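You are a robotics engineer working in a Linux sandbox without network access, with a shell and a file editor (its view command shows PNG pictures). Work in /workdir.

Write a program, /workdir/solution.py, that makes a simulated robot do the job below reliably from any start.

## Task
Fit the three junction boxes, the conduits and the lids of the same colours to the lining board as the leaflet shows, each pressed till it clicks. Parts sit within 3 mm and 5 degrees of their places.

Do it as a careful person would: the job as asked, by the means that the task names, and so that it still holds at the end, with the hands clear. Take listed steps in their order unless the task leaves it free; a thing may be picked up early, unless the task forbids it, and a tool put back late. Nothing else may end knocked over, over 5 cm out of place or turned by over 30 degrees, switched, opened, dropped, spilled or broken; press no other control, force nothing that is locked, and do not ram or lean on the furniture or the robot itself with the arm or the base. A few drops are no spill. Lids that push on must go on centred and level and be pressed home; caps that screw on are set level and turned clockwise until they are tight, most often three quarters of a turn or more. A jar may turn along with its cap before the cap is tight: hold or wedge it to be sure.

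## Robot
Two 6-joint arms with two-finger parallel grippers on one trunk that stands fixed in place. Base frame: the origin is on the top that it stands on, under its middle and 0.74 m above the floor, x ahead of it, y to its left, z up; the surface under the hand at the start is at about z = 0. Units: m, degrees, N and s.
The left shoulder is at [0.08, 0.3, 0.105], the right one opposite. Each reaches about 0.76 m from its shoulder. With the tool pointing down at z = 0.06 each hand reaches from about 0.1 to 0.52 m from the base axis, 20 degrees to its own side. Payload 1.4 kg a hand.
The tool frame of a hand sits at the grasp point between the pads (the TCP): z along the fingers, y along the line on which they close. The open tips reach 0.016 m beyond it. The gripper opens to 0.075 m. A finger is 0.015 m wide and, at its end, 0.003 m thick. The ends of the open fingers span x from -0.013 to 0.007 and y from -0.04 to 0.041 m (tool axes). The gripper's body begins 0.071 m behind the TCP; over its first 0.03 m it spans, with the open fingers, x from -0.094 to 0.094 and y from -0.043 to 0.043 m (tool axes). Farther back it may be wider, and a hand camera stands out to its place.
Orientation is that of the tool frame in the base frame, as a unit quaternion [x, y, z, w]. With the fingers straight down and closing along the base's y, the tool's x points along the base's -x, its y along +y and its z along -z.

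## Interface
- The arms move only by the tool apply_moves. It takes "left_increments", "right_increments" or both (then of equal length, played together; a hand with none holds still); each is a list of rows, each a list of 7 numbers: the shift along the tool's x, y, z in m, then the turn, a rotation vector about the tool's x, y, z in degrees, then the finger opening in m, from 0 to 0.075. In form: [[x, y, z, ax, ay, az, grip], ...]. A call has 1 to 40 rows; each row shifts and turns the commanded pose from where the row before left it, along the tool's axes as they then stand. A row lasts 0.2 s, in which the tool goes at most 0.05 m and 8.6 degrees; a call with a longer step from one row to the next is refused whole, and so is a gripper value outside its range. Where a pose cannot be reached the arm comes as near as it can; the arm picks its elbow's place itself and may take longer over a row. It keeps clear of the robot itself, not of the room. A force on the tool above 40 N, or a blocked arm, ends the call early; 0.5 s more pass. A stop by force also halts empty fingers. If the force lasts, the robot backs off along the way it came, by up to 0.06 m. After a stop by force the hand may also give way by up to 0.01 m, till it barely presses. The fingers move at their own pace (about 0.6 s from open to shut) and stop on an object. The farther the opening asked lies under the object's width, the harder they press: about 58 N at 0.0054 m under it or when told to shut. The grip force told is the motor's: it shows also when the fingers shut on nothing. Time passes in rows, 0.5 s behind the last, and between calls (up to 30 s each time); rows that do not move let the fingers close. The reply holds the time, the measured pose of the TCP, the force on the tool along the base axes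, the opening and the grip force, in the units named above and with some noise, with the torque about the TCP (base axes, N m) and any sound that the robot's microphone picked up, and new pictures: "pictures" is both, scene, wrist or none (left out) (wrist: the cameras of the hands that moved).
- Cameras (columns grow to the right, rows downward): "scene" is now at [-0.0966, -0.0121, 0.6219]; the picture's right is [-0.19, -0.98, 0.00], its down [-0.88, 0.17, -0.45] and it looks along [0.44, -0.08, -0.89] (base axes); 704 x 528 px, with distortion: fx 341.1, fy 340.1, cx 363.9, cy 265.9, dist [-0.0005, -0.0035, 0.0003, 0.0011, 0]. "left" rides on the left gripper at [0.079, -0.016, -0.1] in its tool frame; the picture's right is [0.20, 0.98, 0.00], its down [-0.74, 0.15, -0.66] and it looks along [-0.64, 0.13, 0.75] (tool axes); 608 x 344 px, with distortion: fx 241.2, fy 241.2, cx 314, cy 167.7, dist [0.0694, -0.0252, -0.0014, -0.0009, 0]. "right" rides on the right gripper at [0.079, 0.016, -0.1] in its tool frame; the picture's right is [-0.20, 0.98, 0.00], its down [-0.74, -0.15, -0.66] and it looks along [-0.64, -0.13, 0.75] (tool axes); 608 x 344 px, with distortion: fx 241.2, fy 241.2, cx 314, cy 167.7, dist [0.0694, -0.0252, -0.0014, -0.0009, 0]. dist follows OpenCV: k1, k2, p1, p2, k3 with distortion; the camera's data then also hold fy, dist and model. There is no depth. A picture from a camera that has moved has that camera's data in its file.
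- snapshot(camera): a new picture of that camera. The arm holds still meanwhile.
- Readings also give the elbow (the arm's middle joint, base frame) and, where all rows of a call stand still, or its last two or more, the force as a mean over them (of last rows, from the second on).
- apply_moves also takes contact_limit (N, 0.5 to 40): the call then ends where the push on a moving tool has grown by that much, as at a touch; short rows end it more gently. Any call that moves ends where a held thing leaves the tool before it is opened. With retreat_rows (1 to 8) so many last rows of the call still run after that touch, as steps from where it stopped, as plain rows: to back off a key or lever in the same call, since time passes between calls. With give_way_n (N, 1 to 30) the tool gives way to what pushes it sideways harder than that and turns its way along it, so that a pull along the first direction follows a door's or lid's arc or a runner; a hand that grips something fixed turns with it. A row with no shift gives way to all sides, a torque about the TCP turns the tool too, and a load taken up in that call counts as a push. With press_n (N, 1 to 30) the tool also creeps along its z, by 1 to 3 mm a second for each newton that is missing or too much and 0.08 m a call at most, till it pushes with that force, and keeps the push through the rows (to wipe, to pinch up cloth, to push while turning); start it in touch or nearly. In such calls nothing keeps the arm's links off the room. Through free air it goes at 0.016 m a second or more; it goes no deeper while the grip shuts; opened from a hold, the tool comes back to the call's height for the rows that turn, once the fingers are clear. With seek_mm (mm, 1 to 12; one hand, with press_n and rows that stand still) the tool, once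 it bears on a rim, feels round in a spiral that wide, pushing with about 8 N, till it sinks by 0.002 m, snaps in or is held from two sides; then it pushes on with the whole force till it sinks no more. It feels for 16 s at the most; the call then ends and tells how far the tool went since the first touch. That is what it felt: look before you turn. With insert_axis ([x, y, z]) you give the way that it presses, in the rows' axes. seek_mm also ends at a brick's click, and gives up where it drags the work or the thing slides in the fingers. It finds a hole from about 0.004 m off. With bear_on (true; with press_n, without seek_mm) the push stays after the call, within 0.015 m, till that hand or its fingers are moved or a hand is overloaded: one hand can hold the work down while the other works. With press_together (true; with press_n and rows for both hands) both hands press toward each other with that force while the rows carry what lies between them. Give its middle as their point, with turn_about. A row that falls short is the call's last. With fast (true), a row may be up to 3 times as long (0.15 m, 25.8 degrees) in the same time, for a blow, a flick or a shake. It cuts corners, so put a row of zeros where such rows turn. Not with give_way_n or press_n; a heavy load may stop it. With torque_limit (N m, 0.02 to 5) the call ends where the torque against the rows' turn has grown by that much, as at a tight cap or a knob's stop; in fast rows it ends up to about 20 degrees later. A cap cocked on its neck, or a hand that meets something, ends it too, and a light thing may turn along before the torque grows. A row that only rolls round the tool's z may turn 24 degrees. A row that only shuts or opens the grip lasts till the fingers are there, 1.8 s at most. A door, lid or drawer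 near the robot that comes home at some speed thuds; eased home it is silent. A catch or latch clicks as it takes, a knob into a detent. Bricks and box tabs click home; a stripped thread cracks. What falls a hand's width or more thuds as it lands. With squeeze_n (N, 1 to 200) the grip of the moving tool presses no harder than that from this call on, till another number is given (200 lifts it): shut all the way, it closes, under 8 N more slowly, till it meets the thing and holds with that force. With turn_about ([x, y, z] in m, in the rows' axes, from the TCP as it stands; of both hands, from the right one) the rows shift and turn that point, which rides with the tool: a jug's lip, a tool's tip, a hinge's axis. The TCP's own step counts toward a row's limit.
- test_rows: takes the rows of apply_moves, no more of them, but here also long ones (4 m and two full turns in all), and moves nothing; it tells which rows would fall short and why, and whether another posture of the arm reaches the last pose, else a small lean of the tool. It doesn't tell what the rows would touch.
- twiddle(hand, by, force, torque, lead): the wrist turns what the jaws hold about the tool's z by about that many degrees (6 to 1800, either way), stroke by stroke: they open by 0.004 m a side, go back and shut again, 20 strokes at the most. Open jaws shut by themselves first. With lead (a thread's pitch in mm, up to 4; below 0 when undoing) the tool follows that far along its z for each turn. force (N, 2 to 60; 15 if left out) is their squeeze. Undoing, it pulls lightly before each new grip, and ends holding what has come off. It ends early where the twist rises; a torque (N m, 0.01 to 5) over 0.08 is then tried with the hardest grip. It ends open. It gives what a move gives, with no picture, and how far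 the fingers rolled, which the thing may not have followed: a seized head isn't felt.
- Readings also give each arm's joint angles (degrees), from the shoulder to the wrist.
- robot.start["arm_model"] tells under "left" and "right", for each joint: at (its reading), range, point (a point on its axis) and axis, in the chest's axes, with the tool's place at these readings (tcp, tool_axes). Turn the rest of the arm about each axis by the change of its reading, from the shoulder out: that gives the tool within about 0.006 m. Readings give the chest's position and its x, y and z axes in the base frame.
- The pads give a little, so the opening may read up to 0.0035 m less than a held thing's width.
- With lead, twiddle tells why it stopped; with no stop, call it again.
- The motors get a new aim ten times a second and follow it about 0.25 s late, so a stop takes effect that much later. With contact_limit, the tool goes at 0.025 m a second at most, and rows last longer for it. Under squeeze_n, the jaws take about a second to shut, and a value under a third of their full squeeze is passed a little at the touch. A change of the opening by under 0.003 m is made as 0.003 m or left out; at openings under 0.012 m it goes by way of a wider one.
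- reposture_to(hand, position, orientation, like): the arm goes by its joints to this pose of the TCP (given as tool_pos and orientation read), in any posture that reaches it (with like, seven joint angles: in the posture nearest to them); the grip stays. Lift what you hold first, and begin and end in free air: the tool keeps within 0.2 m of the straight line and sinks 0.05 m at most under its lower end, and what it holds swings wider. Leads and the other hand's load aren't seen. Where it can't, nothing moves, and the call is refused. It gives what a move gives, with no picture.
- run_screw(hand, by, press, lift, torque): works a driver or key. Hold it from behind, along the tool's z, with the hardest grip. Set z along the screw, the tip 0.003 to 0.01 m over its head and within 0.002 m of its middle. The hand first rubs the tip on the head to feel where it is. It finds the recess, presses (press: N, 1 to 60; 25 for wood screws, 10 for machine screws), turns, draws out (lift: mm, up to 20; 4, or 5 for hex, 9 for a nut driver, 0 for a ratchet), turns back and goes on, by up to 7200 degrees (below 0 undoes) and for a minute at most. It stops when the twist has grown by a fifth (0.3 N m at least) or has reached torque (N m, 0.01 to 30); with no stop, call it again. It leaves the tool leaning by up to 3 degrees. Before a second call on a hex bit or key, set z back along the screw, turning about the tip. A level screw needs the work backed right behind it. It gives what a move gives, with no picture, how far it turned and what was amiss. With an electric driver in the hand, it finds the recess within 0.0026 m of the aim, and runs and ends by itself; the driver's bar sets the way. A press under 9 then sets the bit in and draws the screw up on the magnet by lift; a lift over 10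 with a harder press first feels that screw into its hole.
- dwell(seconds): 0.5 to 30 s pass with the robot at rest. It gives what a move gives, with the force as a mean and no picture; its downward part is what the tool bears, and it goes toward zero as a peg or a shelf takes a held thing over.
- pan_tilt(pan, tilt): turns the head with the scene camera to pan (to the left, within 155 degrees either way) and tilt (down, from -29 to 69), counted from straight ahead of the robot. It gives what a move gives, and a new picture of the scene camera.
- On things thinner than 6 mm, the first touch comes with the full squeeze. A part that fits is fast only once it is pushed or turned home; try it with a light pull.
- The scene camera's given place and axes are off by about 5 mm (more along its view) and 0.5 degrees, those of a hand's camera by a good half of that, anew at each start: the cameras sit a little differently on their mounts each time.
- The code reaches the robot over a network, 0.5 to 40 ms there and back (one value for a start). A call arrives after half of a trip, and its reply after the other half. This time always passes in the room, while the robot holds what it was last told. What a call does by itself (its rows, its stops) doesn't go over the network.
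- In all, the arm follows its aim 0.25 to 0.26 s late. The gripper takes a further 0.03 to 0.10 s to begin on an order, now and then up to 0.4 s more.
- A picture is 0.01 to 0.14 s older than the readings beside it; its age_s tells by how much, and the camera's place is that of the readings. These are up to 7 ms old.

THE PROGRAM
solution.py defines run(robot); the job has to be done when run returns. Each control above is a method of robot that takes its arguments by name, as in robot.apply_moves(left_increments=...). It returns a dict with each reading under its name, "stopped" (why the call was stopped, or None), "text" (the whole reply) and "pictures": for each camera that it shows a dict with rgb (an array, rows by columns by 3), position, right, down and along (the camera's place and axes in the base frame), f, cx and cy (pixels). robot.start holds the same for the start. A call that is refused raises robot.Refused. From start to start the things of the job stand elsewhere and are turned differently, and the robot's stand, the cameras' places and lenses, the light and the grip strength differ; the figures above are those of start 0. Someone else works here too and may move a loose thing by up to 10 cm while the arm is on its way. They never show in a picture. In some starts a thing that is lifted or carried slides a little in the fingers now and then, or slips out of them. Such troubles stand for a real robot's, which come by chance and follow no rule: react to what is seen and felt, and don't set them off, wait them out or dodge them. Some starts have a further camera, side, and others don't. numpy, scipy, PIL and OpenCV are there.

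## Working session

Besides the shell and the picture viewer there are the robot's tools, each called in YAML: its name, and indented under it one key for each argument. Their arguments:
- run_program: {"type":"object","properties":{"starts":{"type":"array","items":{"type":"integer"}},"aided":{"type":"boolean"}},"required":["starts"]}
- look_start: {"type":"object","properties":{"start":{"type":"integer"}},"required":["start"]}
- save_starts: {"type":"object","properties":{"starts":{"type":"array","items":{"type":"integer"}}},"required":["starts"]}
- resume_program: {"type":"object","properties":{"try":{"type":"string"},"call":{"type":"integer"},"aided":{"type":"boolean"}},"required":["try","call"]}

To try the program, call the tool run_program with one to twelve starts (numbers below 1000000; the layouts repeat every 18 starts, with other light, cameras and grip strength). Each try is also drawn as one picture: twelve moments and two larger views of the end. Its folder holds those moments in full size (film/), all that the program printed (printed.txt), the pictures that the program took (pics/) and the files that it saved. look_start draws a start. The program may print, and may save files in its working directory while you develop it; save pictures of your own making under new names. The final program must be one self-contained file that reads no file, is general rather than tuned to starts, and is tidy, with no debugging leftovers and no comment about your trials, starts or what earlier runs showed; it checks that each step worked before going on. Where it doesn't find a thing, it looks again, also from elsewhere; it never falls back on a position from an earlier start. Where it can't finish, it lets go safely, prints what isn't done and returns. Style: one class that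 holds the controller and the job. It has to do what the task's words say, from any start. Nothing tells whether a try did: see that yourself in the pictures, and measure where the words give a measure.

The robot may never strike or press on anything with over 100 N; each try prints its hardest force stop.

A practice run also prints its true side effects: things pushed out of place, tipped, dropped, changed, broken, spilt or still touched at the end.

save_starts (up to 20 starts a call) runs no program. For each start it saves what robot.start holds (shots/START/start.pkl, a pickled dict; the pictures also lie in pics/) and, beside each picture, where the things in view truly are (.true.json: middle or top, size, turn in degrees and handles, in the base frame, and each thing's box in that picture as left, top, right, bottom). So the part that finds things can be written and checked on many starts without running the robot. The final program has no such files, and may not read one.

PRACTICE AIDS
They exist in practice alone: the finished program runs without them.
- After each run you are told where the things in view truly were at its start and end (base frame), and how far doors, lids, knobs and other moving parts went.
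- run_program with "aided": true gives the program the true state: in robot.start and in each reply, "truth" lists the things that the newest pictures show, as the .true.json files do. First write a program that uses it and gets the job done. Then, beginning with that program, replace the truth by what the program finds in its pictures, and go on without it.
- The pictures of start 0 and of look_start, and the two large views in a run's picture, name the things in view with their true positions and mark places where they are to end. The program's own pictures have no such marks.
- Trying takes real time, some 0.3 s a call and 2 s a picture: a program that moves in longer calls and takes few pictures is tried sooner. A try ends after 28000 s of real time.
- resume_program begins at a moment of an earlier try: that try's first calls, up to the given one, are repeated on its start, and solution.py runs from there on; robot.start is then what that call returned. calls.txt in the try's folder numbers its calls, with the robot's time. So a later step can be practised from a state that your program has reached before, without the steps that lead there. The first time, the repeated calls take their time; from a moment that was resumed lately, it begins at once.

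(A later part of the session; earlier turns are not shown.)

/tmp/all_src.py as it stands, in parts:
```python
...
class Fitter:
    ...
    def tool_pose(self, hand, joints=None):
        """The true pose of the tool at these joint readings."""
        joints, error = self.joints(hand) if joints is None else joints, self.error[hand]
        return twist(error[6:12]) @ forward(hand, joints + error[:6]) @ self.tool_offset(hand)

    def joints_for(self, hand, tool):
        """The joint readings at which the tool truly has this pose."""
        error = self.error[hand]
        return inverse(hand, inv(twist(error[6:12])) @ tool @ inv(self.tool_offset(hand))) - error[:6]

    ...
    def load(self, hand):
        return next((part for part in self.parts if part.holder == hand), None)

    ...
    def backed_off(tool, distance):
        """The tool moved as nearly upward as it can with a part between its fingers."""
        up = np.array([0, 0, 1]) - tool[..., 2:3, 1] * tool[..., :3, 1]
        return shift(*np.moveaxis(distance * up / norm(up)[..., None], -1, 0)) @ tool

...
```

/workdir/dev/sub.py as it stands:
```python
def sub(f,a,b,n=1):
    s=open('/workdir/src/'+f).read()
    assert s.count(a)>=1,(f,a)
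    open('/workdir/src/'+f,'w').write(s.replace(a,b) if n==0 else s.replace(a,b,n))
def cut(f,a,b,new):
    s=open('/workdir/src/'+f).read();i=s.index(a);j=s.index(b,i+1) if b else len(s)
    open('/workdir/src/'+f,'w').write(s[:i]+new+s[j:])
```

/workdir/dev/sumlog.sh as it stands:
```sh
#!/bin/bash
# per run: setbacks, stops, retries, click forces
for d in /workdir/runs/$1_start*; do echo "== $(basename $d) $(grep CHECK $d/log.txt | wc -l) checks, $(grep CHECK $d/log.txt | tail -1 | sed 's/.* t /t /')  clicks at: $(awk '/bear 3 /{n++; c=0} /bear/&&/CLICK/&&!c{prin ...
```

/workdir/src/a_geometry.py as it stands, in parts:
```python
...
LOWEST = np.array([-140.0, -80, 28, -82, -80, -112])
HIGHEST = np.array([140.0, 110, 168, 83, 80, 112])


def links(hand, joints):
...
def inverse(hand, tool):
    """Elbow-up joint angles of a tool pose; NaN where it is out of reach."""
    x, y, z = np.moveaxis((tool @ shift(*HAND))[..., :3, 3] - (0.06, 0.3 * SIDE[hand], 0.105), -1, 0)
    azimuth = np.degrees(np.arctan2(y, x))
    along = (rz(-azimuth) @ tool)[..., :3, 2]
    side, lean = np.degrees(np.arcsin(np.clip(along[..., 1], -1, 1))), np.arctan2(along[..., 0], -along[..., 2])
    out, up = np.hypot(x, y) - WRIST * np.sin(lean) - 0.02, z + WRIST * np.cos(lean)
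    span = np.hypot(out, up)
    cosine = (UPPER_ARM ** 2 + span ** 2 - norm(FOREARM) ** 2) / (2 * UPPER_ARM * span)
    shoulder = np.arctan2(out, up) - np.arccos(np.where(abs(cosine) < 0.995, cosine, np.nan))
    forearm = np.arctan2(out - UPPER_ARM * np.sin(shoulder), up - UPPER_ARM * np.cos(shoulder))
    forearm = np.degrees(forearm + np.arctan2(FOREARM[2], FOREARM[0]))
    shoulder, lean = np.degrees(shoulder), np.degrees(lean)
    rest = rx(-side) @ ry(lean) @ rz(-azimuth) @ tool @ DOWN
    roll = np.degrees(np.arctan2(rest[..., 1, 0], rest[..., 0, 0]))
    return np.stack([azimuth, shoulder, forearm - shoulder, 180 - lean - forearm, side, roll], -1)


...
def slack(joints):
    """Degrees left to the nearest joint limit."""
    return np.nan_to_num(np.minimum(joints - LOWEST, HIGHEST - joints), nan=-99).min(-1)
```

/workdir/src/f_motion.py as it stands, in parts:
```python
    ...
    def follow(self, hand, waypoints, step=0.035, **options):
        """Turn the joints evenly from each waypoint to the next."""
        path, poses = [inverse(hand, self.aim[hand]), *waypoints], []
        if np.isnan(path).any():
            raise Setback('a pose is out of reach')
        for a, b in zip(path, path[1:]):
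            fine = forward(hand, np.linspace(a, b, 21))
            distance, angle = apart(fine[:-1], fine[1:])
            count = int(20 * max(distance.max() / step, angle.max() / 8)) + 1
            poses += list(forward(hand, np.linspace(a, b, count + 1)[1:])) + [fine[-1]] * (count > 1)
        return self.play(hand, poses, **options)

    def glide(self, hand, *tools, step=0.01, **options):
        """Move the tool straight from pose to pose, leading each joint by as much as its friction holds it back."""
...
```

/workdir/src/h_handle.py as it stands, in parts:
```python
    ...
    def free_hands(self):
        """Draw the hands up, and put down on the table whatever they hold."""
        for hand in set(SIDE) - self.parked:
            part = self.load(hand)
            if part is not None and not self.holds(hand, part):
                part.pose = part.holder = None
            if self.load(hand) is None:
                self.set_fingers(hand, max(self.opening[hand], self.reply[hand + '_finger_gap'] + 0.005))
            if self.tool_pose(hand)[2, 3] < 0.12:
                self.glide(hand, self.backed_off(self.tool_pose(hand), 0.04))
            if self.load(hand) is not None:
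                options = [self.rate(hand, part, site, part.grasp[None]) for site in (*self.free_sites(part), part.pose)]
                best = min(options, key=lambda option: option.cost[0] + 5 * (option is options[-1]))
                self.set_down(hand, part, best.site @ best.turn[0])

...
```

View /workdir/runs/025_start19/film.png

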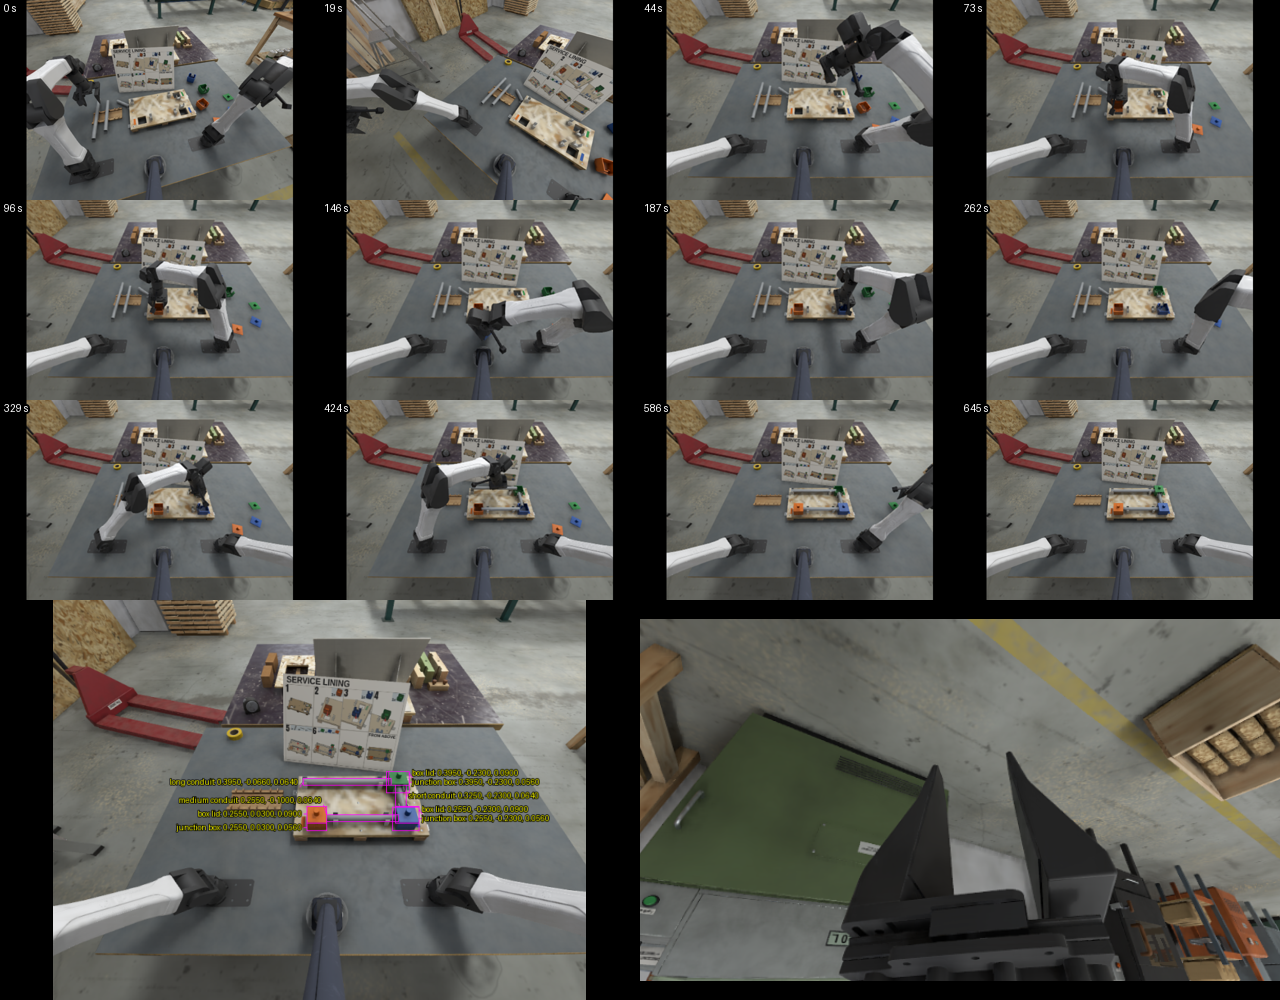

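```bash
cd /workdir/dev; python3 - <<'E'
from sub import *
sub('a_geometry.py',"np.where(abs(cosine) < 0.995, cosine, np.nan)","np.where(abs(cosine) < 1, cosine, np.nan)")
sub('a_geometry.py',"HIGHEST = np.array([140.0, 110, 168, 83, 80, 112])\n","HIGHEST = np.array([140.0, 110, 168, 83, 80, 112])\nSTRETCHED = 23  # the elbow's angle below which the arm is too nearly straight to be steered\n")
sub('f_motion.py',"""        path, poses = [inverse(hand, self.aim[hand]), *waypoints], []
        if np.isnan(path).any():
            raise""","""        path, poses = np.array([inverse(hand, self.aim[hand]), *waypoints]), []
        if not (path[1:, 2] > STRETCHED).all():
            raise""")
sub('h_handle.py',"""            if self.tool_pose(hand)[2, 3] < 0.12:
                self.glide(hand, self.backed_off(self.tool_pose(hand), 0.04))
""","""            above = self.backed_off(self.tool_pose(hand), 0.04)
            if above[2, 3] < 0.16 and slack(self.joints_for(hand, above)) > -3:
                self.glide(hand, above)
""")
E
cd ..; ./mk r3; python3 - <<'E'
import pickle
st=pickle.load(open('/workdir/shots/13/start.pkl','rb'))
for j in st['arm_model']['left']['joints'] if isinstance(st['arm_model']['left'],dict) and 'joints' in st['arm_model']['left'] else [st['arm_model']['left']]: print(j)
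E
```

```text
{'at': [0.52, 25.11, 0.0, 75.4, 80.82, 89.35, 0.73], 'range': [[-148.0, 173.0], [-88.0, 118.0], [0.0, 0.0], [2.0, 175.0], [-88.0, 88.0], [2.0, 178.0], [-118.0, 118.0]], 'point': [[0.06, 0.3, -0.0409], [0.08, 0.2998, 0.0], [0.08, 0.2998, 0.0], [0.192, 0.2988, 0.2391], [0.4438, 0.2965, 0.2534], [0.4816, 0.2961, 0.1785], [0.4413, 0.2961, 0.1441]], 'axis': [[0.0, 0.0, -1.0], [0.0091, 1.0, 0.0], [0.0, 0.0, 0.0], [0.0091, 1.0, 0.0], [0.0091, 1.0, 0.0], [0.9997, -0.0091, -0.0232], [0.0233, 0.0112, 0.9997]], 'slides': [False, False, False, False, False, False, False], 'tcp': [0.3943, 0.2945, 0.0142], 'tool_axes': [[-0.9997, -0.0036, 0.0233], [-0.0038, 0.9999, -0.0111], [-0.0233, -0.0112, -0.9997]]}
```

run_program:
  starts: [25,26,28,29]
  aided: true

```text
start 25: the program ran to its end; ended at 740 s after 332 calls; force stops 0; side effects: none; picture: runs/026_start25/film.png
truly, at the start (base frame, m): junction box middle [0.116, -0.04, 0.027], turned 66.0 degrees; box lid middle [0.501, -0.182, 0.014], turned -16.0 degrees; junction box middle [0.474, -0.072, 0.027], turned 171.0 degrees; box lid middle [0.3, -0.196, 0.014], turned -107.0 degrees; junction box middle [0.339, -0.106, 0.027], turned -17.0 degrees; box lid middle [0.399, -0.226, 0.014], turned 75.0 degrees; long conduit middle [0.36, 0.606, 0.022], turned 0.0 degrees; medium conduit middle [0.445, 0.444, 0.01], turned 8.0 degrees; short conduit middle [0.433, 0.666, 0.01], turned 94.0 degrees; leaflet middle [0.611, 0.188, 0.133], turned -89.0 degrees
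truly, at the end (base frame, m): junction box middle [0.255, 0.33, 0.056], turned -90.0 degrees; box lid middle [0.255, 0.33, 0.09], turned 90.0 degrees; junction box middle [0.255, 0.07, 0.056], turned -90.0 degrees; box lid middle [0.255, 0.07, 0.09], turned -90.0 degrees; junction box middle [0.395, 0.07, 0.056], turned -90.0 degrees; box lid middle [0.395, 0.07, 0.09], turned 89.0 degrees; long conduit middle [0.395, 0.234, 0.064], turned -90.0 degrees; medium conduit middle [0.255, 0.2, 0.064], turned -90.0 degrees; short conduit middle [0.325, 0.07, 0.064], turned 90.0 degrees
All parts are fitted.

start 26: the program ran to its end; ended at 763 s after 343 calls; force stops 0; side effects: none; picture: runs/026_start26/film.png
truly, at the start (base frame, m): junction box middle [0.331, -0.179, 0.027], turned 121.0 degrees; box lid middle [0.526, -0.366, 0.014], turned 19.0 degrees; junction box middle [0.289, -0.35, 0.027], turned -147.0 degrees; box lid middle [0.452, -0.184, 0.014], turned 102.0 degrees; junction box middle [0.118, -0.12, 0.027], turned -140.0 degrees; box lid middle [0.39, -0.329, 0.014], turned -39.0 degrees; long conduit middle [0.36, 0.506, 0.022], turned 0.0 degrees; medium conduit middle [0.36, 0.444, 0.022], turned 0.0 degrees; short conduit middle [0.36, 0.384, 0.022], turned -90.0 degrees; leaflet middle [0.567, 0.132, 0.133], turned -88.0 degrees; insulating tape middle [0.71, 0.6, 0.01], turned -90.0 degrees
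truly, at the end (base frame, m): junction box middle [0.255, 0.23, 0.056], turned -90.0 degrees; box lid middle [0.255, 0.23, 0.09], turned 90.0 degrees; junction box middle [0.255, -0.03, 0.056], turned -90.0 degrees; box lid middle [0.255, -0.03, 0.09], turned 180.0 degrees; junction box middle [0.395, -0.03, 0.056], turned -90.0 degrees; box lid middle [0.395, -0.03, 0.09], turned 0.0 degrees; long conduit middle [0.395, 0.134, 0.064], turned -90.0 degrees; medium conduit middle [0.255, 0.1, 0.064], turned -90.0 degrees; short conduit middle [0.325, -0.03, 0.064], turned -90.0 degrees
SETBACK #221 long conduit it does not click home
All parts are fitted.

start 28: the program ran to its end; ended at 748 s after 342 calls; force stops 0; side effects: none; picture: runs/026_start28/film.png
truly, at the start (base frame, m): junction box middle [0.304, -0.144, 0.027], turned 35.0 degrees; box lid middle [0.301, -0.384, 0.014], turned 32.0 degrees; junction box middle [0.449, -0.364, 0.027], turned -102.0 degrees; box lid middle [0.181, -0.258, 0.014], turned -33.0 degrees; junction box middle [0.125, -0.094, 0.027], turned -7.0 degrees; box lid middle [0.451, -0.252, 0.014], turned 4.0 degrees; long conduit middle [0.367, 0.55, 0.01], turned 154.0 degrees; medium conduit middle [0.31, 0.444, 0.022], turned 0.0 degrees; short conduit middle [0.222, 0.335, 0.01], turned 62.0 degrees; leaflet middle [0.542, 0.19, 0.133], turned -84.0 degrees; insulating tape middle [0.66, 0.6, 0.01], turned -90.0 degrees
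truly, at the end (base frame, m): junction box middle [0.205, 0.23, 0.056], turned -90.0 degrees; box lid middle [0.205, 0.23, 0.09], turned 89.0 degrees; junction box middle [0.205, -0.03, 0.056], turned -90.0 degrees; box lid middle [0.205, -0.03, 0.09], turned -90.0 degrees; junction box middle [0.345, -0.03, 0.056], turned -90.0 degrees; box lid middle [0.345, -0.03, 0.09], turned 0.0 degrees; long conduit middle [0.345, 0.134, 0.064], turned 90.0 degrees; medium conduit middle [0.205, 0.1, 0.064], turned -90.0 degrees; short conduit middle [0.275, -0.03, 0.064], turned 90.0 degrees
SETBACK #267 blue lid it does not click home
All parts are fitted.

start 29: the program ran to its end; ended at 738 s after 333 calls; force stops 0; side effects: none; picture: runs/026_start29/film.png
truly, at the start (base frame, m): junction box middle [0.321, -0.402, 0.027], turned 31.0 degrees; box lid middle [0.344, -0.593, 0.014], turned -6.0 degrees; junction box middle [0.554, -0.305, 0.027], turned -50.0 degrees; box lid middle [0.233, -0.566, 0.014], turned 120.0 degrees; junction box middle [0.561, -0.407, 0.027], turned -66.0 degrees; box lid middle [0.154, -0.368, 0.014], turned 159.0 degrees; long conduit middle [0.36, 0.306, 0.022], turned 0.0 degrees; medium conduit middle [0.377, 0.393, 0.01], turned 151.0 degrees; short conduit middle [0.258, 0.203, 0.01], turned 104.0 degrees; leaflet middle [0.566, 0.015, 0.133], turned -92.0 degrees; insulating tape middle [0.71, 0.4, 0.01], turned -90.0 degrees
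truly, at the end (base frame, m): junction box middle [0.255, 0.03, 0.056], turned -90.0 degrees; box lid middle [0.255, 0.03, 0.09], turned 90.0 degrees; junction box middle [0.255, -0.23, 0.056], turned -90.0 degrees; box lid middle [0.255, -0.23, 0.09], turned 180.0 degrees; junction box middle [0.395, -0.23, 0.056], turned -90.0 degrees; box lid middle [0.395, -0.23, 0.09], turned 180.0 degrees; long conduit middle [0.395, -0.066, 0.064], turned -90.0 degrees; medium conduit middle [0.255, -0.1, 0.064], turned 90.0 degrees; short conduit middle [0.325, -0.23, 0.064], turned 90.0 degrees
SETBACK #50 orange box it is not where it was seen
All parts are fitted.
```

```bash
cd /workdir; dev/sumlog.sh 026; grep -v "sight board" runs/026_start26/log.txt | sed 's/  */ /g' | cut -c1-170 | awk '/plan long/{p=1} p' | head -90
```

```text
== 026_start25 9 checks, t 727.0 real 1127  clicks at: 20 25 20 8 16 8 16 16 12 
== 026_start26 9 checks, t 750.9 real 1193  clicks at: 25 25 20 8 8 12 (2 tries) 16 12 16 
217:SETBACK #221 long conduit it does not click home
== 026_start28 9 checks, t 736.2 real 1184  clicks at: 20 20 20 8 8 (2 tries) 8 16 12 (2 tries) 12 
276:SETBACK #267 blue lid it does not click home
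== 026_start29 9 checks, t 725.5 real 1188  clicks at: 25 25 25 3 8 8 8 12 16 
38:SETBACK #50 orange box it is not where it was seen
 plan long conduit left final cost 0.0 q [ 28. 21. 101. 46. 4. -33.] -> [-31. 16. 98. 54. -3. -63.] 1.7s
 vantage [ 6. -8. 2. 23. 10. -2.]
 pic41 #197 sight long conduit True fit 0.89 129 moved [-8.4 1.7 1.1 0. 0.6 0.3] cam [-0.3 -0.2 0.2 0. -0. 0. ]
 plan long conduit left final cost 0.1 q [ 29. 20. 102. 47. 5. -33.] -> [-31. 16. 98. 54. -3. -63.] 1.8s
 pic42 #199 sight long conduit True fit 0.97 134 moved [ 0. 0.2 0.1 -0. -0.2 0.1] cam [-0. -0.2 0. 0. -0. -0. ]
 settle 2 err [-0.2 -0.3 0.3] 0.20
 #202 glide True err [ 0.5 -2.1 0.1] 0.28 F [0.2, 0.2, 1.1]
 #202 reach True err [ 0.5 -2.1 0.1] F [0.2, 0.2, 1.1]
 #203 fingers 0 0.0187 53.0
 #204 glide True err [ 0.5 -0. -1.1] 0.20 F [0.4, 0.3, -2.6]
 pic43 load True fit 0.94 95 in tool [ 0.1 -0. 0.9 -0. -1. -0.1]
 settle 1 err [-0.1 0. -1.1] 0.38
 pic44 load True fit 0.52 0.78 0.56 0.79 0.81 0.79 0.67 0.41 0.34 0.81 97 in tool [ 5.2 0.1 1.6 -0. -2.2 -0.1]
 settle 2 err [ 0.1 -0.3 -0.3] 0.23
 pic45 load True fit 0.75 96 in tool [-0. 0.1 -0.1 -0. -0.4 -0. ]
 #212 glide True err [ 1.6 -1.8 1.6] 0.49 F [2.0, 0.0, 2.0]
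 #213 bear 3 True [-7.4 -0.9 11.7 -0.5 2. -0.8] F [0.5, -0.3, -0.7]
 #214 bear 8 True [-7.3 -0.1 2.9 0.1 2. -0.1] F [2.8, -2.4, 10.4]
 #215 bear 12 True [-6.9 0.3 2.1 0.3 2.1 0. ] F [1.6, -0.8, 12.8]
 #216 bear 16 True [-6.9 0.7 1.6 0.5 2.1 -0.1] F [0.1, 0.2, 16.3]
 #217 bear 20 True [-7.5 1.9 1. 0.4 2.1 -0.1] F [-1.4, 0.5, 19.2]
 #218 bear 25 True [-5.7 3.4 -1.9 1.2 1.6 0.2] F [-1.2, 0.2, 22.4]
 #219 bear 30 True [-5.4 4.3 -5.4 1.7 1.5 0.1] F [1.8, -1.3, 28.5]
 #220 bear 35 True [-6.5 5.7 -6.1 1.9 1.4 -0.1] F [0.4, 0.4, 31.0]
 #221 bear -4 True [-6.2 -7.3 11.3 -1.7 1.7 0. ] F [1.4, -1.2, -0.8]
SETBACK #221 long conduit it does not click home
 #222 glide True err [ 0.9 -0. -0.3] 0.27 F [0.4, 0.6, -2.4]
 pic46 load True fit 0.69 99 in tool [ 0. -0. 0.1 -0. -0.4 -0.1]
 settle 3 err [-1. -0.3 -1. ] 0.33
 #228 glide True err [-0.3 0.9 5.5] 0.08 F [1.7, -0.3, 5.1]
 #229 fingers 0.038 0.0376 0.0
 #230 glide True err [2.1 0.8 1.4] 0.39 F [-0.6, 0.5, -1.9]
 pic47 #242 sight rack True fit 0.57 753 moved [ 0.2 5.1 0. -0. -0. 1.7] cam [ 0.4 -0.1 0.5 0. 0. 0.1]
 pic48 #242 sight orange lid True fit 0.97 122 moved [ 2.1 -1. 0. 0. 0. -0.3] cam [ 0.2 -0.4 0.1 -0. -0. 0. ]
 pic49 #242 sight blue lid True fit 0.92 120 moved [ 2. -1.6 0. 0. 0. 1.3] cam [ 0.1 -0.5 0.2 -0.1 -0. 0. ]
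 pic48 #242 sight green lid True fit 0.94 104 moved [ 0.3 -1.9 0. 0. -0. 1.6] cam [ 0. -0.2 0.1 -0. -0. 0. ]
 plan long conduit left final cost 0.1 q [ 28. 22. 99. 47. 5. -33.] -> [-31. 16. 98. 54. -3. -63.] 1.7s
 vantage [ 5. -8. 2. 23. 10. -2.]
 pic50 #245 sight long conduit True fit 0.92 95 moved [-8.5 -1.8 -0.4 -0. 0.2 -0.3] cam [ 0.3 0.1 -0. -0. 0. -0. ]
 plan long conduit left final cost 0.1 q [ 28. 21. 102. 46. 5. -33.] -> [-31. 16. 98. 54. -3. -63.] 1.6s
 pic51 #247 sight long conduit True fit 0.97 137 moved [0. 1.1 0.5 0. 0.1 0.3] cam [-0.2 -0.5 0.4 0. -0. -0. ]
 settle 2 err [ 0.2 -0.9 -0.5] 0.24
 #250 glide True err [-0.1 -1.1 0.1] 0.30 F [0.4, -0.7, 1.6]
 #250 reach True err [-0.1 -1.1 0.1] F [0.4, -0.7, 1.6]
 #251 fingers 0 0.0187 53.9
 #252 glide True err [ 0.7 -0.3 -1.1] 0.38 F [-0.9, 0.0, -2.2]
 pic52 load True fit 0.95 96 in tool [ 0.1 0. 0.4 -0. -1.1 -0.1]
 settle 2 err [ 0.6 0.1 -0.1] 0.19
 pic53 load True fit 0.77 96 in tool [ 0. 0.1 0.1 -0. -1.1 -0.1]
 #258 glide True err [-1.1 1.3 -0.1] 0.24 F [-0.2, 0.1, 0.6]
 #259 bear 3 True [-0.2 2. 9.4 0.1 0.1 -0.4] F [-1.2, 1.1, -1.6]
 #260 bear 8 True [-1.2 1.7 -0.2 0.7 0.5 -0.2] F [0.0, 0.6, 7.4]
 #261 apply_moves {} {'heard': 'snap'}
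 #261 bear 12 True CLICK [-0.6 1.6 -0.6 0.6 0.4 -0.1] F [1.5, -1.0, 12.2]
 #262 bear 1 True CLICK [ 0.1 0.5 1.3 0.2 0.3 -0.1] F [4.0, -2.6, 2.3]
 #263 fingers 0.038 0.0376 0.2
 #264 glide True err [1.2 0.1 0.9] 0.40 F [1.0, -0.6, -2.1]
 pic54 #265 sight long conduit True fit 0.77 156 moved [-0.1 0.2 0.1 -0. -0.4 0. ] cam [-0. 0. 0. 0. 0. 0.]
 CHECK long conduit t 596.2 real 948
 plan orange lid right final cost 2.4 q [-11. 22. 107. 11. 9. 7.] -> [69. 38. 64. 37. 4. -0.] 0.1s
 vantage [ -8. -8. -10. 19. 5. -74.]
 pic55 #271 sight orange lid True fit 0.89 134 moved [ 0.1 -2.5 -0. -0. 0. -0.3] cam [ 0.2 -0.3 -0.4 0.1 -0. 0. ]
 plan orange lid right final cost 2.3 q [-11. 22. 107. 11. 9. 7.] -> [69. 38. 65. 36. 4. -0.] 0.1s
 pic56 #273 sight orange lid True fit 0.81 115 moved [-0.1 1.2 0. -0. -0. -0.1] cam [-0.3 -0.7 0.1 0.1 -0. 0. ]
 settle 3 err [-0. 0.8 0.6] 0.43
 #277 glide True err [-0.2 -0.7 0.1] 0.47 F [2.7, -0.8, 1.2]
 #277 reach True err [-0.2 -0.7 0.1] F [2.7, -0.8, 1.2]
 #278 fingers 0 0.0145 54.1
 #279 glide True err [ 0.2 0.2 -0.5] 0.11 F [2.9, -0.1, -2.3]
 pic57 load True fit 0.65 168 in tool [ 1.1 -0.3 0.2 -0.3 -0.5 -0.5]
 settle 3 err [-0.4 -0. 3.5] 0.24
 pic58 load True fit 0.67 167 in tool [ 0.7 -0.1 0.3 0.3 -0. 0.3]
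 #286 glide True err [0.1 2.8 1.2] 0.73 F [2.5, 5.2, 1.3]
 #287 bear 3 True [ 0.7 0.6 -0.2 -0.2 -0.1 -0.7] F [0.3, 0.6, 1.5]
 #288 bear 8 True [ 0.1 -0. -1.8 -0.3 -0. -0.5] F [0.0, 1.9, 7.5]
 #289 bear 12 True [-0.6 -1.8 -4. -0.7 0.1 -0.3] F [-0.2, -1.0, 9.3]
 #290 apply_moves {} {'heard': 'snap'}
 #290 bear 16 True CLICK [-1.1 -2. -5.8 -0.9 0.3 -0.3] F [1.2, 2.7, 14.6]
 #291 bear 1 True CLICK [ 1.3 1.2 -0.5 0.1 -0. -0.5] F [1.0, 3.2, -0.6]
 #292 fingers 0.0336 0.0334 0.1
 #293 glide True err [ 0.3 -0.7 8.2] 0.93 F [-2.9, -4.5, -3.7]
 pic59 #294 sight orange lid True fit 0.85 137 moved [ 0. 0.8 -0.1 0.6 0.8 0.1] cam [ 0. 0.1 -0.2 0. 0. -0. ]
 CHECK orange lid t 666.2 real 1060
 plan blue lid right final cost 0.2 q [ 17. 27. 93. 45. -6. -24.] -> [ 54. 7. 101. 56. 6. 16.] 0.2s
 vantage [ -0. -2. -15. 17. 0. 0.]
 pic60 #296 sight blue lid True fit 0.92 131 moved [-0.4 -2.5 -0. -0. 0. 0.8] cam [ 0.3 0.5 -0.5 -0. 0. 0. ]
 plan blue lid right final cost 0.2 q [ 15. 34. 82. 56. -5. -37.] -> [55. 14. 92. 64. 1. 1.] 0.2s
 pic61 #298 sight blue lid True fit 0.80 148 moved [-0.4 -0.3 -0. -0. 0. 0. ] cam [ 0. 0. -0.1 -0. 0. 0. ]
 settle 3 err [-0.3 0.5 -1.4] 0.18
 #302 glide True err [-0.2 0.1 2.3] 0.34 F [-4.0, -1.0, 1.7]
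```

```bash
cd /workdir; grep -v "sight board" runs/026_start28/log.txt | sed 's/  */ /g' | cut -c1-170 | awk '/plan blue lid/{p=1} p' | head -80
```

```text
 plan blue lid right final cost 1.1 q [ -2. -4. 137. 61. 10. -29.] -> [ 77. -1. 113. 63. -11. 103.] 0.2s
 vantage [ -0. -6. -14. 20. -0. 0.]
 pic54 #244 sight blue lid True fit 1.00 133 moved [-4.2 6.3 0. -0. 0. -1.4] cam [ 0.4 0.1 1.2 -0. 0. 0. ]
 plan blue lid right final cost 1.2 q [ -3. -6. 139. 62. 11. -30.] -> [ 77. -0. 113. 63. -12. 103.] 0.2s
 pic55 #246 sight blue lid True fit 0.94 118 moved [ 0.1 -0. 0. -0. 0. 0.1] cam [ 0. -0.2 0.4 0. -0. -0. ]
 settle 2 err [ 0.2 -0. -0.3] 0.15
 #249 glide True err [-2. 0.1 0.1] 0.50 F [2.2, 0.4, 1.5]
 #249 reach True err [-2. 0.1 0.1] F [2.2, 0.4, 1.5]
 #250 fingers 0 0.0146 51.7
 #251 glide True err [1.1 0. 1. ] 0.15 F [1.8, 0.2, -1.1]
 pic56 load True fit 0.86 110 in tool [-0.5 -0.2 0.5 0.1 -0.1 -0.1]
 settle 2 err [ 0.5 0.7 -0. ] 0.09
 pic57 load True fit 0.66 106 in tool [-1. -0.2 0.7 0.1 0.1 -0.1]
 #258 glide True err [-0. 0.3 0.9] 0.24 F [-0.5, 1.4, 3.3]
 #259 bear 3 True [ 0.8 0.1 4.4 -0.1 -0.2 -0.2] F [0.0, 0.5, 3.5]
 #260 bear 8 True [ 0.2 -0. 3.2 -0.1 -0.3 0.1] F [-0.7, 0.1, 9.3]
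 #261 bear 12 True [-0.2 -0.5 2.7 -0.1 -0.3 0.1] F [-1.4, -1.4, 11.0]
 #262 bear 16 True [-0.5 -0.9 2. -0.3 -0.3 0.4] F [0.3, 0.4, 15.0]
 #263 bear 20 True [-2.3 -1.5 -0.3 -0.5 0.4 0.3] F [-0.9, 0.3, 19.1]
 #264 bear 25 True [-3.4 -3.9 -4.8 -1.6 0.6 0.5] F [-1.9, 0.1, 21.1]
 #265 bear 30 True [-4.2 -4.2 -5.8 -1.7 0.8 0.5] F [-1.0, 1.3, 27.4]
 #266 bear 35 True [-4.4 -4.5 -6.5 -1.7 1. 0.6] F [-1.9, 0.2, 30.2]
 #267 bear -4 True [ 5.7 5.8 12.2 1.4 -1.9 0.1] F [0.4, 1.4, -0.3]
SETBACK #267 blue lid it does not click home
 #268 glide True err [-0.1 0.2 0.5] 0.11 F [-0.7, 1.0, -2.9]
 pic58 load True fit 0.72 98 in tool [-0.2 -0.2 -0.2 0.1 0.1 -0.1]
 settle 2 err [-0.4 0. -0.8] 0.12
 #274 glide True err [-0.2 0.6 6.4] 0.16 F [1.2, -0.1, 4.7]
 #275 fingers 0.0336 0.0336 0.0
 #276 glide True err [ 0.6 -0.1 -3.5] 0.30 F [0.3, 0.9, -2.8]
 pic59 #288 sight rack True fit 0.76 779 moved [-3.1 -0.5 -0. -0. -0. -0. ] cam [ 0.5 1.5 0.3 0. -0. -0.2]
 pic61 #288 sight blue lid True fit 0.98 127 moved [ 1.7 -0.3 0. 0. 0. 1. ] cam [ 0.1 -0.1 0. -0. -0. 0. ]
 pic60 #288 sight green lid True fit 0.92 135 moved [ 1.7 -1.5 0. 0. 0. 2.5] cam [ 0.1 -0.4 0.1 -0. -0. 0. ]
 plan blue lid right final cost 0.1 q [24. 42. 70. 53. 5. 6.] -> [ 61. 2. 106. 58. -5. -31.] 0.2s
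 vantage [ -0. 1. -20. 19. 0. 0.]
 pic62 #291 sight blue lid True fit 0.77 149 moved [-2. -0.8 -0. 0. 0. -1.3] cam [ 0.2 0.6 -0.2 -0.1 -0. -0. ]
 plan blue lid right final cost 0.1 q [24. 41. 71. 52. 4. 4.] -> [ 61. 2. 106. 58. -5. -31.] 0.2s
 pic63 #293 sight blue lid True fit 0.77 159 moved [ 0.8 -0.7 0. 0. 0. -0.4] cam [-0. -0.8 0.5 -0. -0. -0. ]
 settle 3 err [-0.7 -0.1 -0.4] 0.12
 #297 glide True err [-0.5 0.8 4.1] 0.46 F [-3.7, -2.6, 0.2]
 #298 reach True err [0.4 0.4 1.4] F [0.0, -0.1, 1.1]
 #299 fingers 0 0.0145 52.1
 #300 glide True err [-0.3 -0. 0.5] 0.17 F [-0.1, -0.1, -2.2]
 pic64 load True fit 0.84 129 in tool [ 0.6 -0.4 -0.5 -0.1 0.3 -0.7]
 settle 2 err [-0.7 0. 0.2] 0.21
 pic65 load True fit 0.79 134 in tool [ 0.4 -0.3 -0.3 -0.1 0.3 -0.7]
 settle 1 err [-0.4 0.5 -0.3] 0.17
 pic66 load True fit 0.76 134 in tool [ 0.3 -0.3 -0.1 -0.1 0.2 -0.6]
 #308 glide True err [-0.2 0.3 0.5] 0.18 F [0.4, 0.9, 1.3]
 #309 bear 3 True [ 0.1 0.6 1.3 -0.1 0.2 -0.5] F [0.8, -0.3, 1.8]
 #310 bear 8 True [-0.2 0.4 0.3 0. 0.2 -0.2] F [0.0, 0.5, 8.0]
 #311 apply_moves {} {'heard': 'snap'}
 #311 bear 12 True CLICK [ 0. 0.6 -0.6 -0. 0.1 -0.2] F [0.4, 0.4, 11.2]
 #312 bear 1 True CLICK [ 0.4 1.2 0.4 0.2 0. -0.3] F [1.0, 1.7, 0.2]
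 #313 fingers 0.0336 0.0335 0.0
 #314 glide True err [1.2 0.7 0.2] 0.42 F [-0.3, 0.5, -1.5]
 pic67 #315 sight blue lid True fit 0.73 173 moved [ 0.8 0.3 0.2 -0.2 0.6 -0.7] cam [-0. -0. -0. -0. -0. 0.]
 CHECK blue lid t 693.7 real 1111
 plan green lid right final cost 0.1 q [ 6. 26. 95. 44. 6. 11.] -> [ 43. 21. 84. 61. -4. -28.] 0.2s
 vantage [ -0. -3. -15. 17. 0. 0.]
 pic68 #317 sight green lid True fit 0.87 163 moved [-5.3 -1. -0. -0. 0. 0.9] cam [ 0.2 1. -0.2 -0.1 0. 0. ]
 plan green lid right final cost 0.1 q [ 6. 24. 97. 43. 6. 12.] -> [ 43. 21. 84. 61. -4. -28.] 0.2s
 pic69 #319 sight green lid True fit 0.74 159 moved [ 0.2 0.2 0. -0. -0. -0. ] cam [-0.1 -0.1 0.1 0. 0. 0. ]
 settle 3 err [ 0. -0.4 1.3] 0.12
 #323 glide True err [-0.1 0.4 0. ] 0.14 F [0.8, 0.7, 2.1]
 #323 reach True err [-0.1 0.4 0. ] F [0.8, 0.7, 2.1]
 #324 fingers 0 0.0145 51.9
 #325 glide True err [-0.3 0.5 -2.3] 0.37 F [-2.0, 0.0, -2.7]
 pic70 load True fit 0.87 130 in tool [ 0.5 -0.3 -1.2 0.1 0.3 -0. ]
 settle 2 err [ 0.1 0. -0.8] 0.30
 pic71 load True fit 0.91 130 in tool [ 0.4 -0.3 -1.1 0.1 0.2 -0.1]
 #331 glide True err [-0.3 0.2 0.3] 0.06 F [2.3, 2.2, 3.5]
 #332 bear 3 True [-0.7 0.2 1.2 -0.2 0.1 -0.7] F [-1.1, -0.8, 2.2]
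 #333 bear 8 True [-0.6 -0.1 0.3 -0.1 0.1 -0.3] F [1.5, 0.9, 6.6]
 #334 apply_moves {} {'heard': 'snap'}
 #334 bear 12 True CLICK [-0.7 -0.2 -1.3 -0.1 0.1 -0.2] F [0.6, 0.1, 10.3]
 #335 bear 1 True CLICK [ 0.1 -0.3 0.2 0. -0.1 -0.3] F [0.1, 0.4, -0.9]
 #336 fingers 0.0328 0.0325 0.1
 #337 glide True err [ 0.1 -0.7 3.9] 0.63 F [-4.0, -3.2, -2.5]
 pic72 #338 sight green lid True fit 0.81 159 moved [ 0.4 -0.2 0.4 -0.4 0. -0.5] cam [-0. -0. -0. -0. 0. 0.]
```

run_program:
  starts: [30,32,33,34,35,38]
  aided: true

```text
start 30: the program ran to its end; ended at 753 s after 334 calls; force stops 1, the hardest at 40 N; side effects: none; picture: runs/027_start30/film.png
truly, at the start (base frame, m): junction box middle [0.065, -0.126, 0.027], turned -156.0 degrees; box lid middle [0.209, -0.259, 0.014], turned -17.0 degrees; junction box middle [0.416, -0.226, 0.027], turned 111.0 degrees; box lid middle [0.446, -0.342, 0.014], turned 1.0 degrees; junction box middle [0.323, -0.194, 0.027], turned 171.0 degrees; box lid middle [0.535, -0.216, 0.014], turned -135.0 degrees; long conduit middle [0.311, 0.58, 0.01], turned 11.0 degrees; medium conduit middle [0.357, 0.341, 0.01], turned 0.0 degrees; short conduit middle [0.36, 0.384, 0.022], turned -90.0 degrees; leaflet middle [0.566, 0.061, 0.133], turned -88.0 degrees
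truly, at the end (base frame, m): junction box middle [0.255, 0.23, 0.056], turned -90.0 degrees; box lid middle [0.255, 0.23, 0.09], turned 90.0 degrees; junction box middle [0.255, -0.03, 0.056], turned -90.0 degrees; box lid middle [0.255, -0.03, 0.09], turned 90.0 degrees; junction box middle [0.395, -0.03, 0.056], turned -90.0 degrees; box lid middle [0.395, -0.03, 0.09], turned -90.0 degrees; long conduit middle [0.395, 0.134, 0.064], turned -90.0 degrees; medium conduit middle [0.255, 0.1, 0.064], turned -90.0 degrees; short conduit middle [0.325, -0.03, 0.064], turned -90.0 degrees
SETBACK #237 orange lid it is not where it was seen
All parts are fitted.

start 32: the program ran to its end; ended at 821 s after 364 calls; force stops 1, the hardest at 40 N; side effects: none; picture: runs/027_start32/film.png
truly, at the start (base frame, m): junction box middle [0.345, -0.18, 0.027], turned -152.0 degrees; box lid middle [0.566, -0.281, 0.014], turned 176.0 degrees; junction box middle [0.519, -0.186, 0.027], turned 46.0 degrees; box lid middle [0.158, 0.039, 0.014], turned -60.0 degrees; junction box middle [0.386, -0.352, 0.027], turned -152.0 degrees; box lid middle [0.044, -0.138, 0.014], turned 2.0 degrees; long conduit middle [0.346, 0.589, 0.01], turned -140.0 degrees; medium conduit middle [0.36, 0.444, 0.022], turned 0.0 degrees; short conduit middle [0.27, 0.36, 0.016], turned 90.0 degrees; leaflet middle [0.553, 0.148, 0.133], turned -84.0 degrees
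truly, at the end (base frame, m): junction box middle [0.255, 0.23, 0.056], turned -90.0 degrees; box lid middle [0.255, 0.23, 0.09], turned -90.0 degrees; junction box middle [0.255, -0.03, 0.056], turned -90.0 degrees; box lid middle [0.255, -0.03, 0.09], turned -90.0 degrees; junction box middle [0.395, -0.03, 0.056], turned -90.0 degrees; box lid middle [0.395, -0.03, 0.09], turned -1.0 degrees; long conduit middle [0.395, 0.134, 0.064], turned 90.0 degrees; medium conduit middle [0.255, 0.1, 0.064], turned -90.0 degrees; short conduit middle [0.325, -0.03, 0.064], turned 90.0 degrees
SETBACK #26 orange box it is not where it was seen
SETBACK #181 short conduit it does not click home
All parts are fitted.

start 33: the program ran to its end; ended at 617 s after 282 calls; force stops 0; side effects: none; picture: runs/027_start33/film.png
truly, at the start (base frame, m): junction box middle [0.145, -0.56, 0.027], turned -129.0 degrees; box lid middle [0.468, -0.681, 0.014], turned 160.0 degrees; junction box middle [0.401, -0.592, 0.027], turned 15.0 degrees; box lid middle [0.162, -0.658, 0.014], turned -168.0 degrees; junction box middle [0.372, -0.446, 0.027], turned 134.0 degrees; box lid middle [0.272, -0.54, 0.014], turned 67.0 degrees; long conduit middle [0.431, 0.26, 0.01], turned -30.0 degrees; medium conduit middle [0.36, 0.144, 0.022], turned 0.0 degrees; short conduit middle [0.292, 0.068, 0.01], turned 4.0 degrees; insulating tape middle [0.71, 0.3, 0.01], turned -90.0 degrees
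truly, at the end (base frame, m): junction box middle [0.255, -0.07, 0.056], turned -90.0 degrees; box lid middle [0.255, -0.07, 0.09], turned -179.0 degrees; junction box middle [0.255, -0.33, 0.056], turned -90.0 degrees; box lid middle [0.255, -0.33, 0.09], turned -90.0 degrees; junction box middle [0.395, -0.33, 0.056], turned -90.0 degrees; box lid middle [0.395, -0.33, 0.09], turned 90.0 degrees; long conduit middle [0.395, -0.166, 0.064], turned -90.0 degrees; medium conduit middle [0.255, -0.2, 0.064], turned 90.0 degrees; short conduit middle [0.325, -0.33, 0.064], turned -90.0 degrees
All parts are fitted.

start 34: the program ran to its end; ended at 991 s after 444 calls; force stops 1, the hardest at 40 N; side effects: none; picture: runs/027_start34/film.png
truly, at the start (base frame, m): junction box middle [0.478, -0.208, 0.027], turned 27.0 degrees; box lid middle [0.232, -0.336, 0.014], turned 0.0 degrees; junction box middle [0.599, -0.234, 0.027], turned -42.0 degrees; box lid middle [0.289, -0.23, 0.014], turned 150.0 degrees; junction box middle [0.163, -0.093, 0.027], turned -47.0 degrees; box lid middle [0.335, -0.337, 0.014], turned -12.0 degrees; long conduit middle [0.4, 0.542, 0.01], turned -51.0 degrees; medium conduit middle [0.283, 0.271, 0.012], turned -173.0 degrees; short conduit middle [0.46, 0.306, 0.01], turned 21.0 degrees; leaflet middle [0.627, 0.084, 0.133], turned -92.0 degrees; insulating tape middle [0.71, 0.55, 0.01], turned -90.0 degrees
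truly, at the end (base frame, m): junction box middle [0.255, 0.18, 0.056], turned -90.0 degrees; box lid middle [0.255, 0.18, 0.09], turned 0.0 degrees; junction box middle [0.255, -0.08, 0.056], turned -90.0 degrees; box lid middle [0.255, -0.08, 0.09], turned -180.0 degrees; junction box middle [0.395, -0.08, 0.056], turned -90.0 degrees; box lid middle [0.395, -0.08, 0.09], turned 0.0 degrees; long conduit middle [0.395, 0.084, 0.064], turned -90.0 degrees; medium conduit middle [0.255, 0.05, 0.064], turned 90.0 degrees; short conduit middle [0.325, -0.08, 0.064], turned 90.0 degrees
SETBACK #74 orange box it does not click home
SETBACK #159 green box the fingers met something
SETBACK #183 green box the fingers met something
SETBACK #206 green box the fingers met something
SETBACK #230 green box the fingers met something
SETBACK #401 green lid it is not where it was seen
All parts are fitted.

start 35: the program ran to its end; ended at 330 s after 153 calls; force stops 0; side effects: none; picture: runs/027_start35/film.png
truly, at the start (base frame, m): junction box middle [0.491, -0.351, 0.027], turned 65.0 degrees; box lid middle [0.641, -0.359, 0.014], turned -42.0 degrees; junction box middle [0.131, -0.463, 0.027], turned -120.0 degrees; box lid middle [0.635, -0.481, 0.014], turned -114.0 degrees; junction box middle [0.205, -0.37, 0.027], turned -164.0 degrees; box lid middle [0.276, -0.602, 0.014], turned -70.0 degrees; long conduit middle [0.343, 0.364, 0.01], turned 179.0 degrees; medium conduit middle [0.331, 0.306, 0.022], turned 180.0 degrees; short conduit middle [0.266, 0.129, 0.01], turned -101.0 degrees; insulating tape middle [0.71, 0.4, 0.01], turned -90.0 degrees; leaflet middle [0.63, -0.021, 0.133], turned -84.0 degrees
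truly, at the end (base frame, m): junction box middle [0.255, 0.03, 0.056], turned -90.0 degrees; box lid middle [0.641, -0.359, 0.014], turned -42.0 degrees; junction box middle [0.137, -0.104, 0.027], turned 45.0 degrees; box lid middle [0.635, -0.481, 0.014], turned -114.0 degrees; junction box middle [0.205, -0.37, 0.027], turned -164.0 degrees; box lid middle [0.276, -0.602, 0.014], turned -70.0 degrees; long conduit middle [0.343, 0.364, 0.01], turned 179.0 degrees; medium conduit middle [0.331, 0.306, 0.022], turned 180.0 degrees; short conduit middle [0.266, 0.129, 0.01], turned -101.0 degrees
SETBACK #26 orange box it is not where it was seen
SETBACK #52 orange box it is not seen in the hand
SETBACK #127 blue box it is not seen in the hand
SETBACK #130 blue box it is not seen in the hand
SETBACK #133 blue box it is not seen in the hand
SETBACK #136 blue box it is not seen in the hand
SETBACK #139 blue box it is not seen in the hand
SETBACK #142 blue box it is not seen in the hand
Not done: blue box, green box, short conduit, medium conduit, long conduit, orange lid, blue lid, green lid

start 38: the program ran to its end; ended at 634 s after 290 calls; force stops 0; side effects: none; picture: runs/027_start38/film.png
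truly, at the start (base frame, m): junction box middle [0.245, -0.337, 0.027], turned -177.0 degrees; box lid middle [0.304, -0.449, 0.014], turned -119.0 degrees; junction box middle [0.387, -0.268, 0.027], turned -167.0 degrees; box lid middle [0.146, -0.188, 0.014], turned -180.0 degrees; junction box middle [0.299, -0.256, 0.027], turned -87.0 degrees; box lid middle [0.55, -0.429, 0.014], turned 36.0 degrees; long conduit middle [0.365, 0.466, 0.01], turned -20.0 degrees; medium conduit middle [0.36, 0.344, 0.022], turned 0.0 degrees; short conduit middle [0.461, 0.264, 0.01], turned 168.0 degrees; leaflet middle [0.582, -0.079, 0.133], turned -97.0 degrees; insulating tape middle [0.71, 0.5, 0.01], turned -90.0 degrees
truly, at the end (base frame, m): junction box middle [0.255, 0.13, 0.056], turned -90.0 degrees; box lid middle [0.255, 0.13, 0.09], turned 0.0 degrees; junction box middle [0.255, -0.13, 0.056], turned -90.0 degrees; box lid middle [0.255, -0.13, 0.09], turned -180.0 degrees; junction box middle [0.395, -0.13, 0.056], turned -90.0 degrees; box lid middle [0.395, -0.13, 0.09], turned 89.0 degrees; long conduit middle [0.395, 0.034, 0.064], turned -90.0 degrees; medium conduit middle [0.255, 0.0, 0.064], turned -90.0 degrees; short conduit middle [0.325, -0.13, 0.064], turned 90.0 degrees
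SETBACK #27 orange box it is not where it was seen
All parts are fitted.
```

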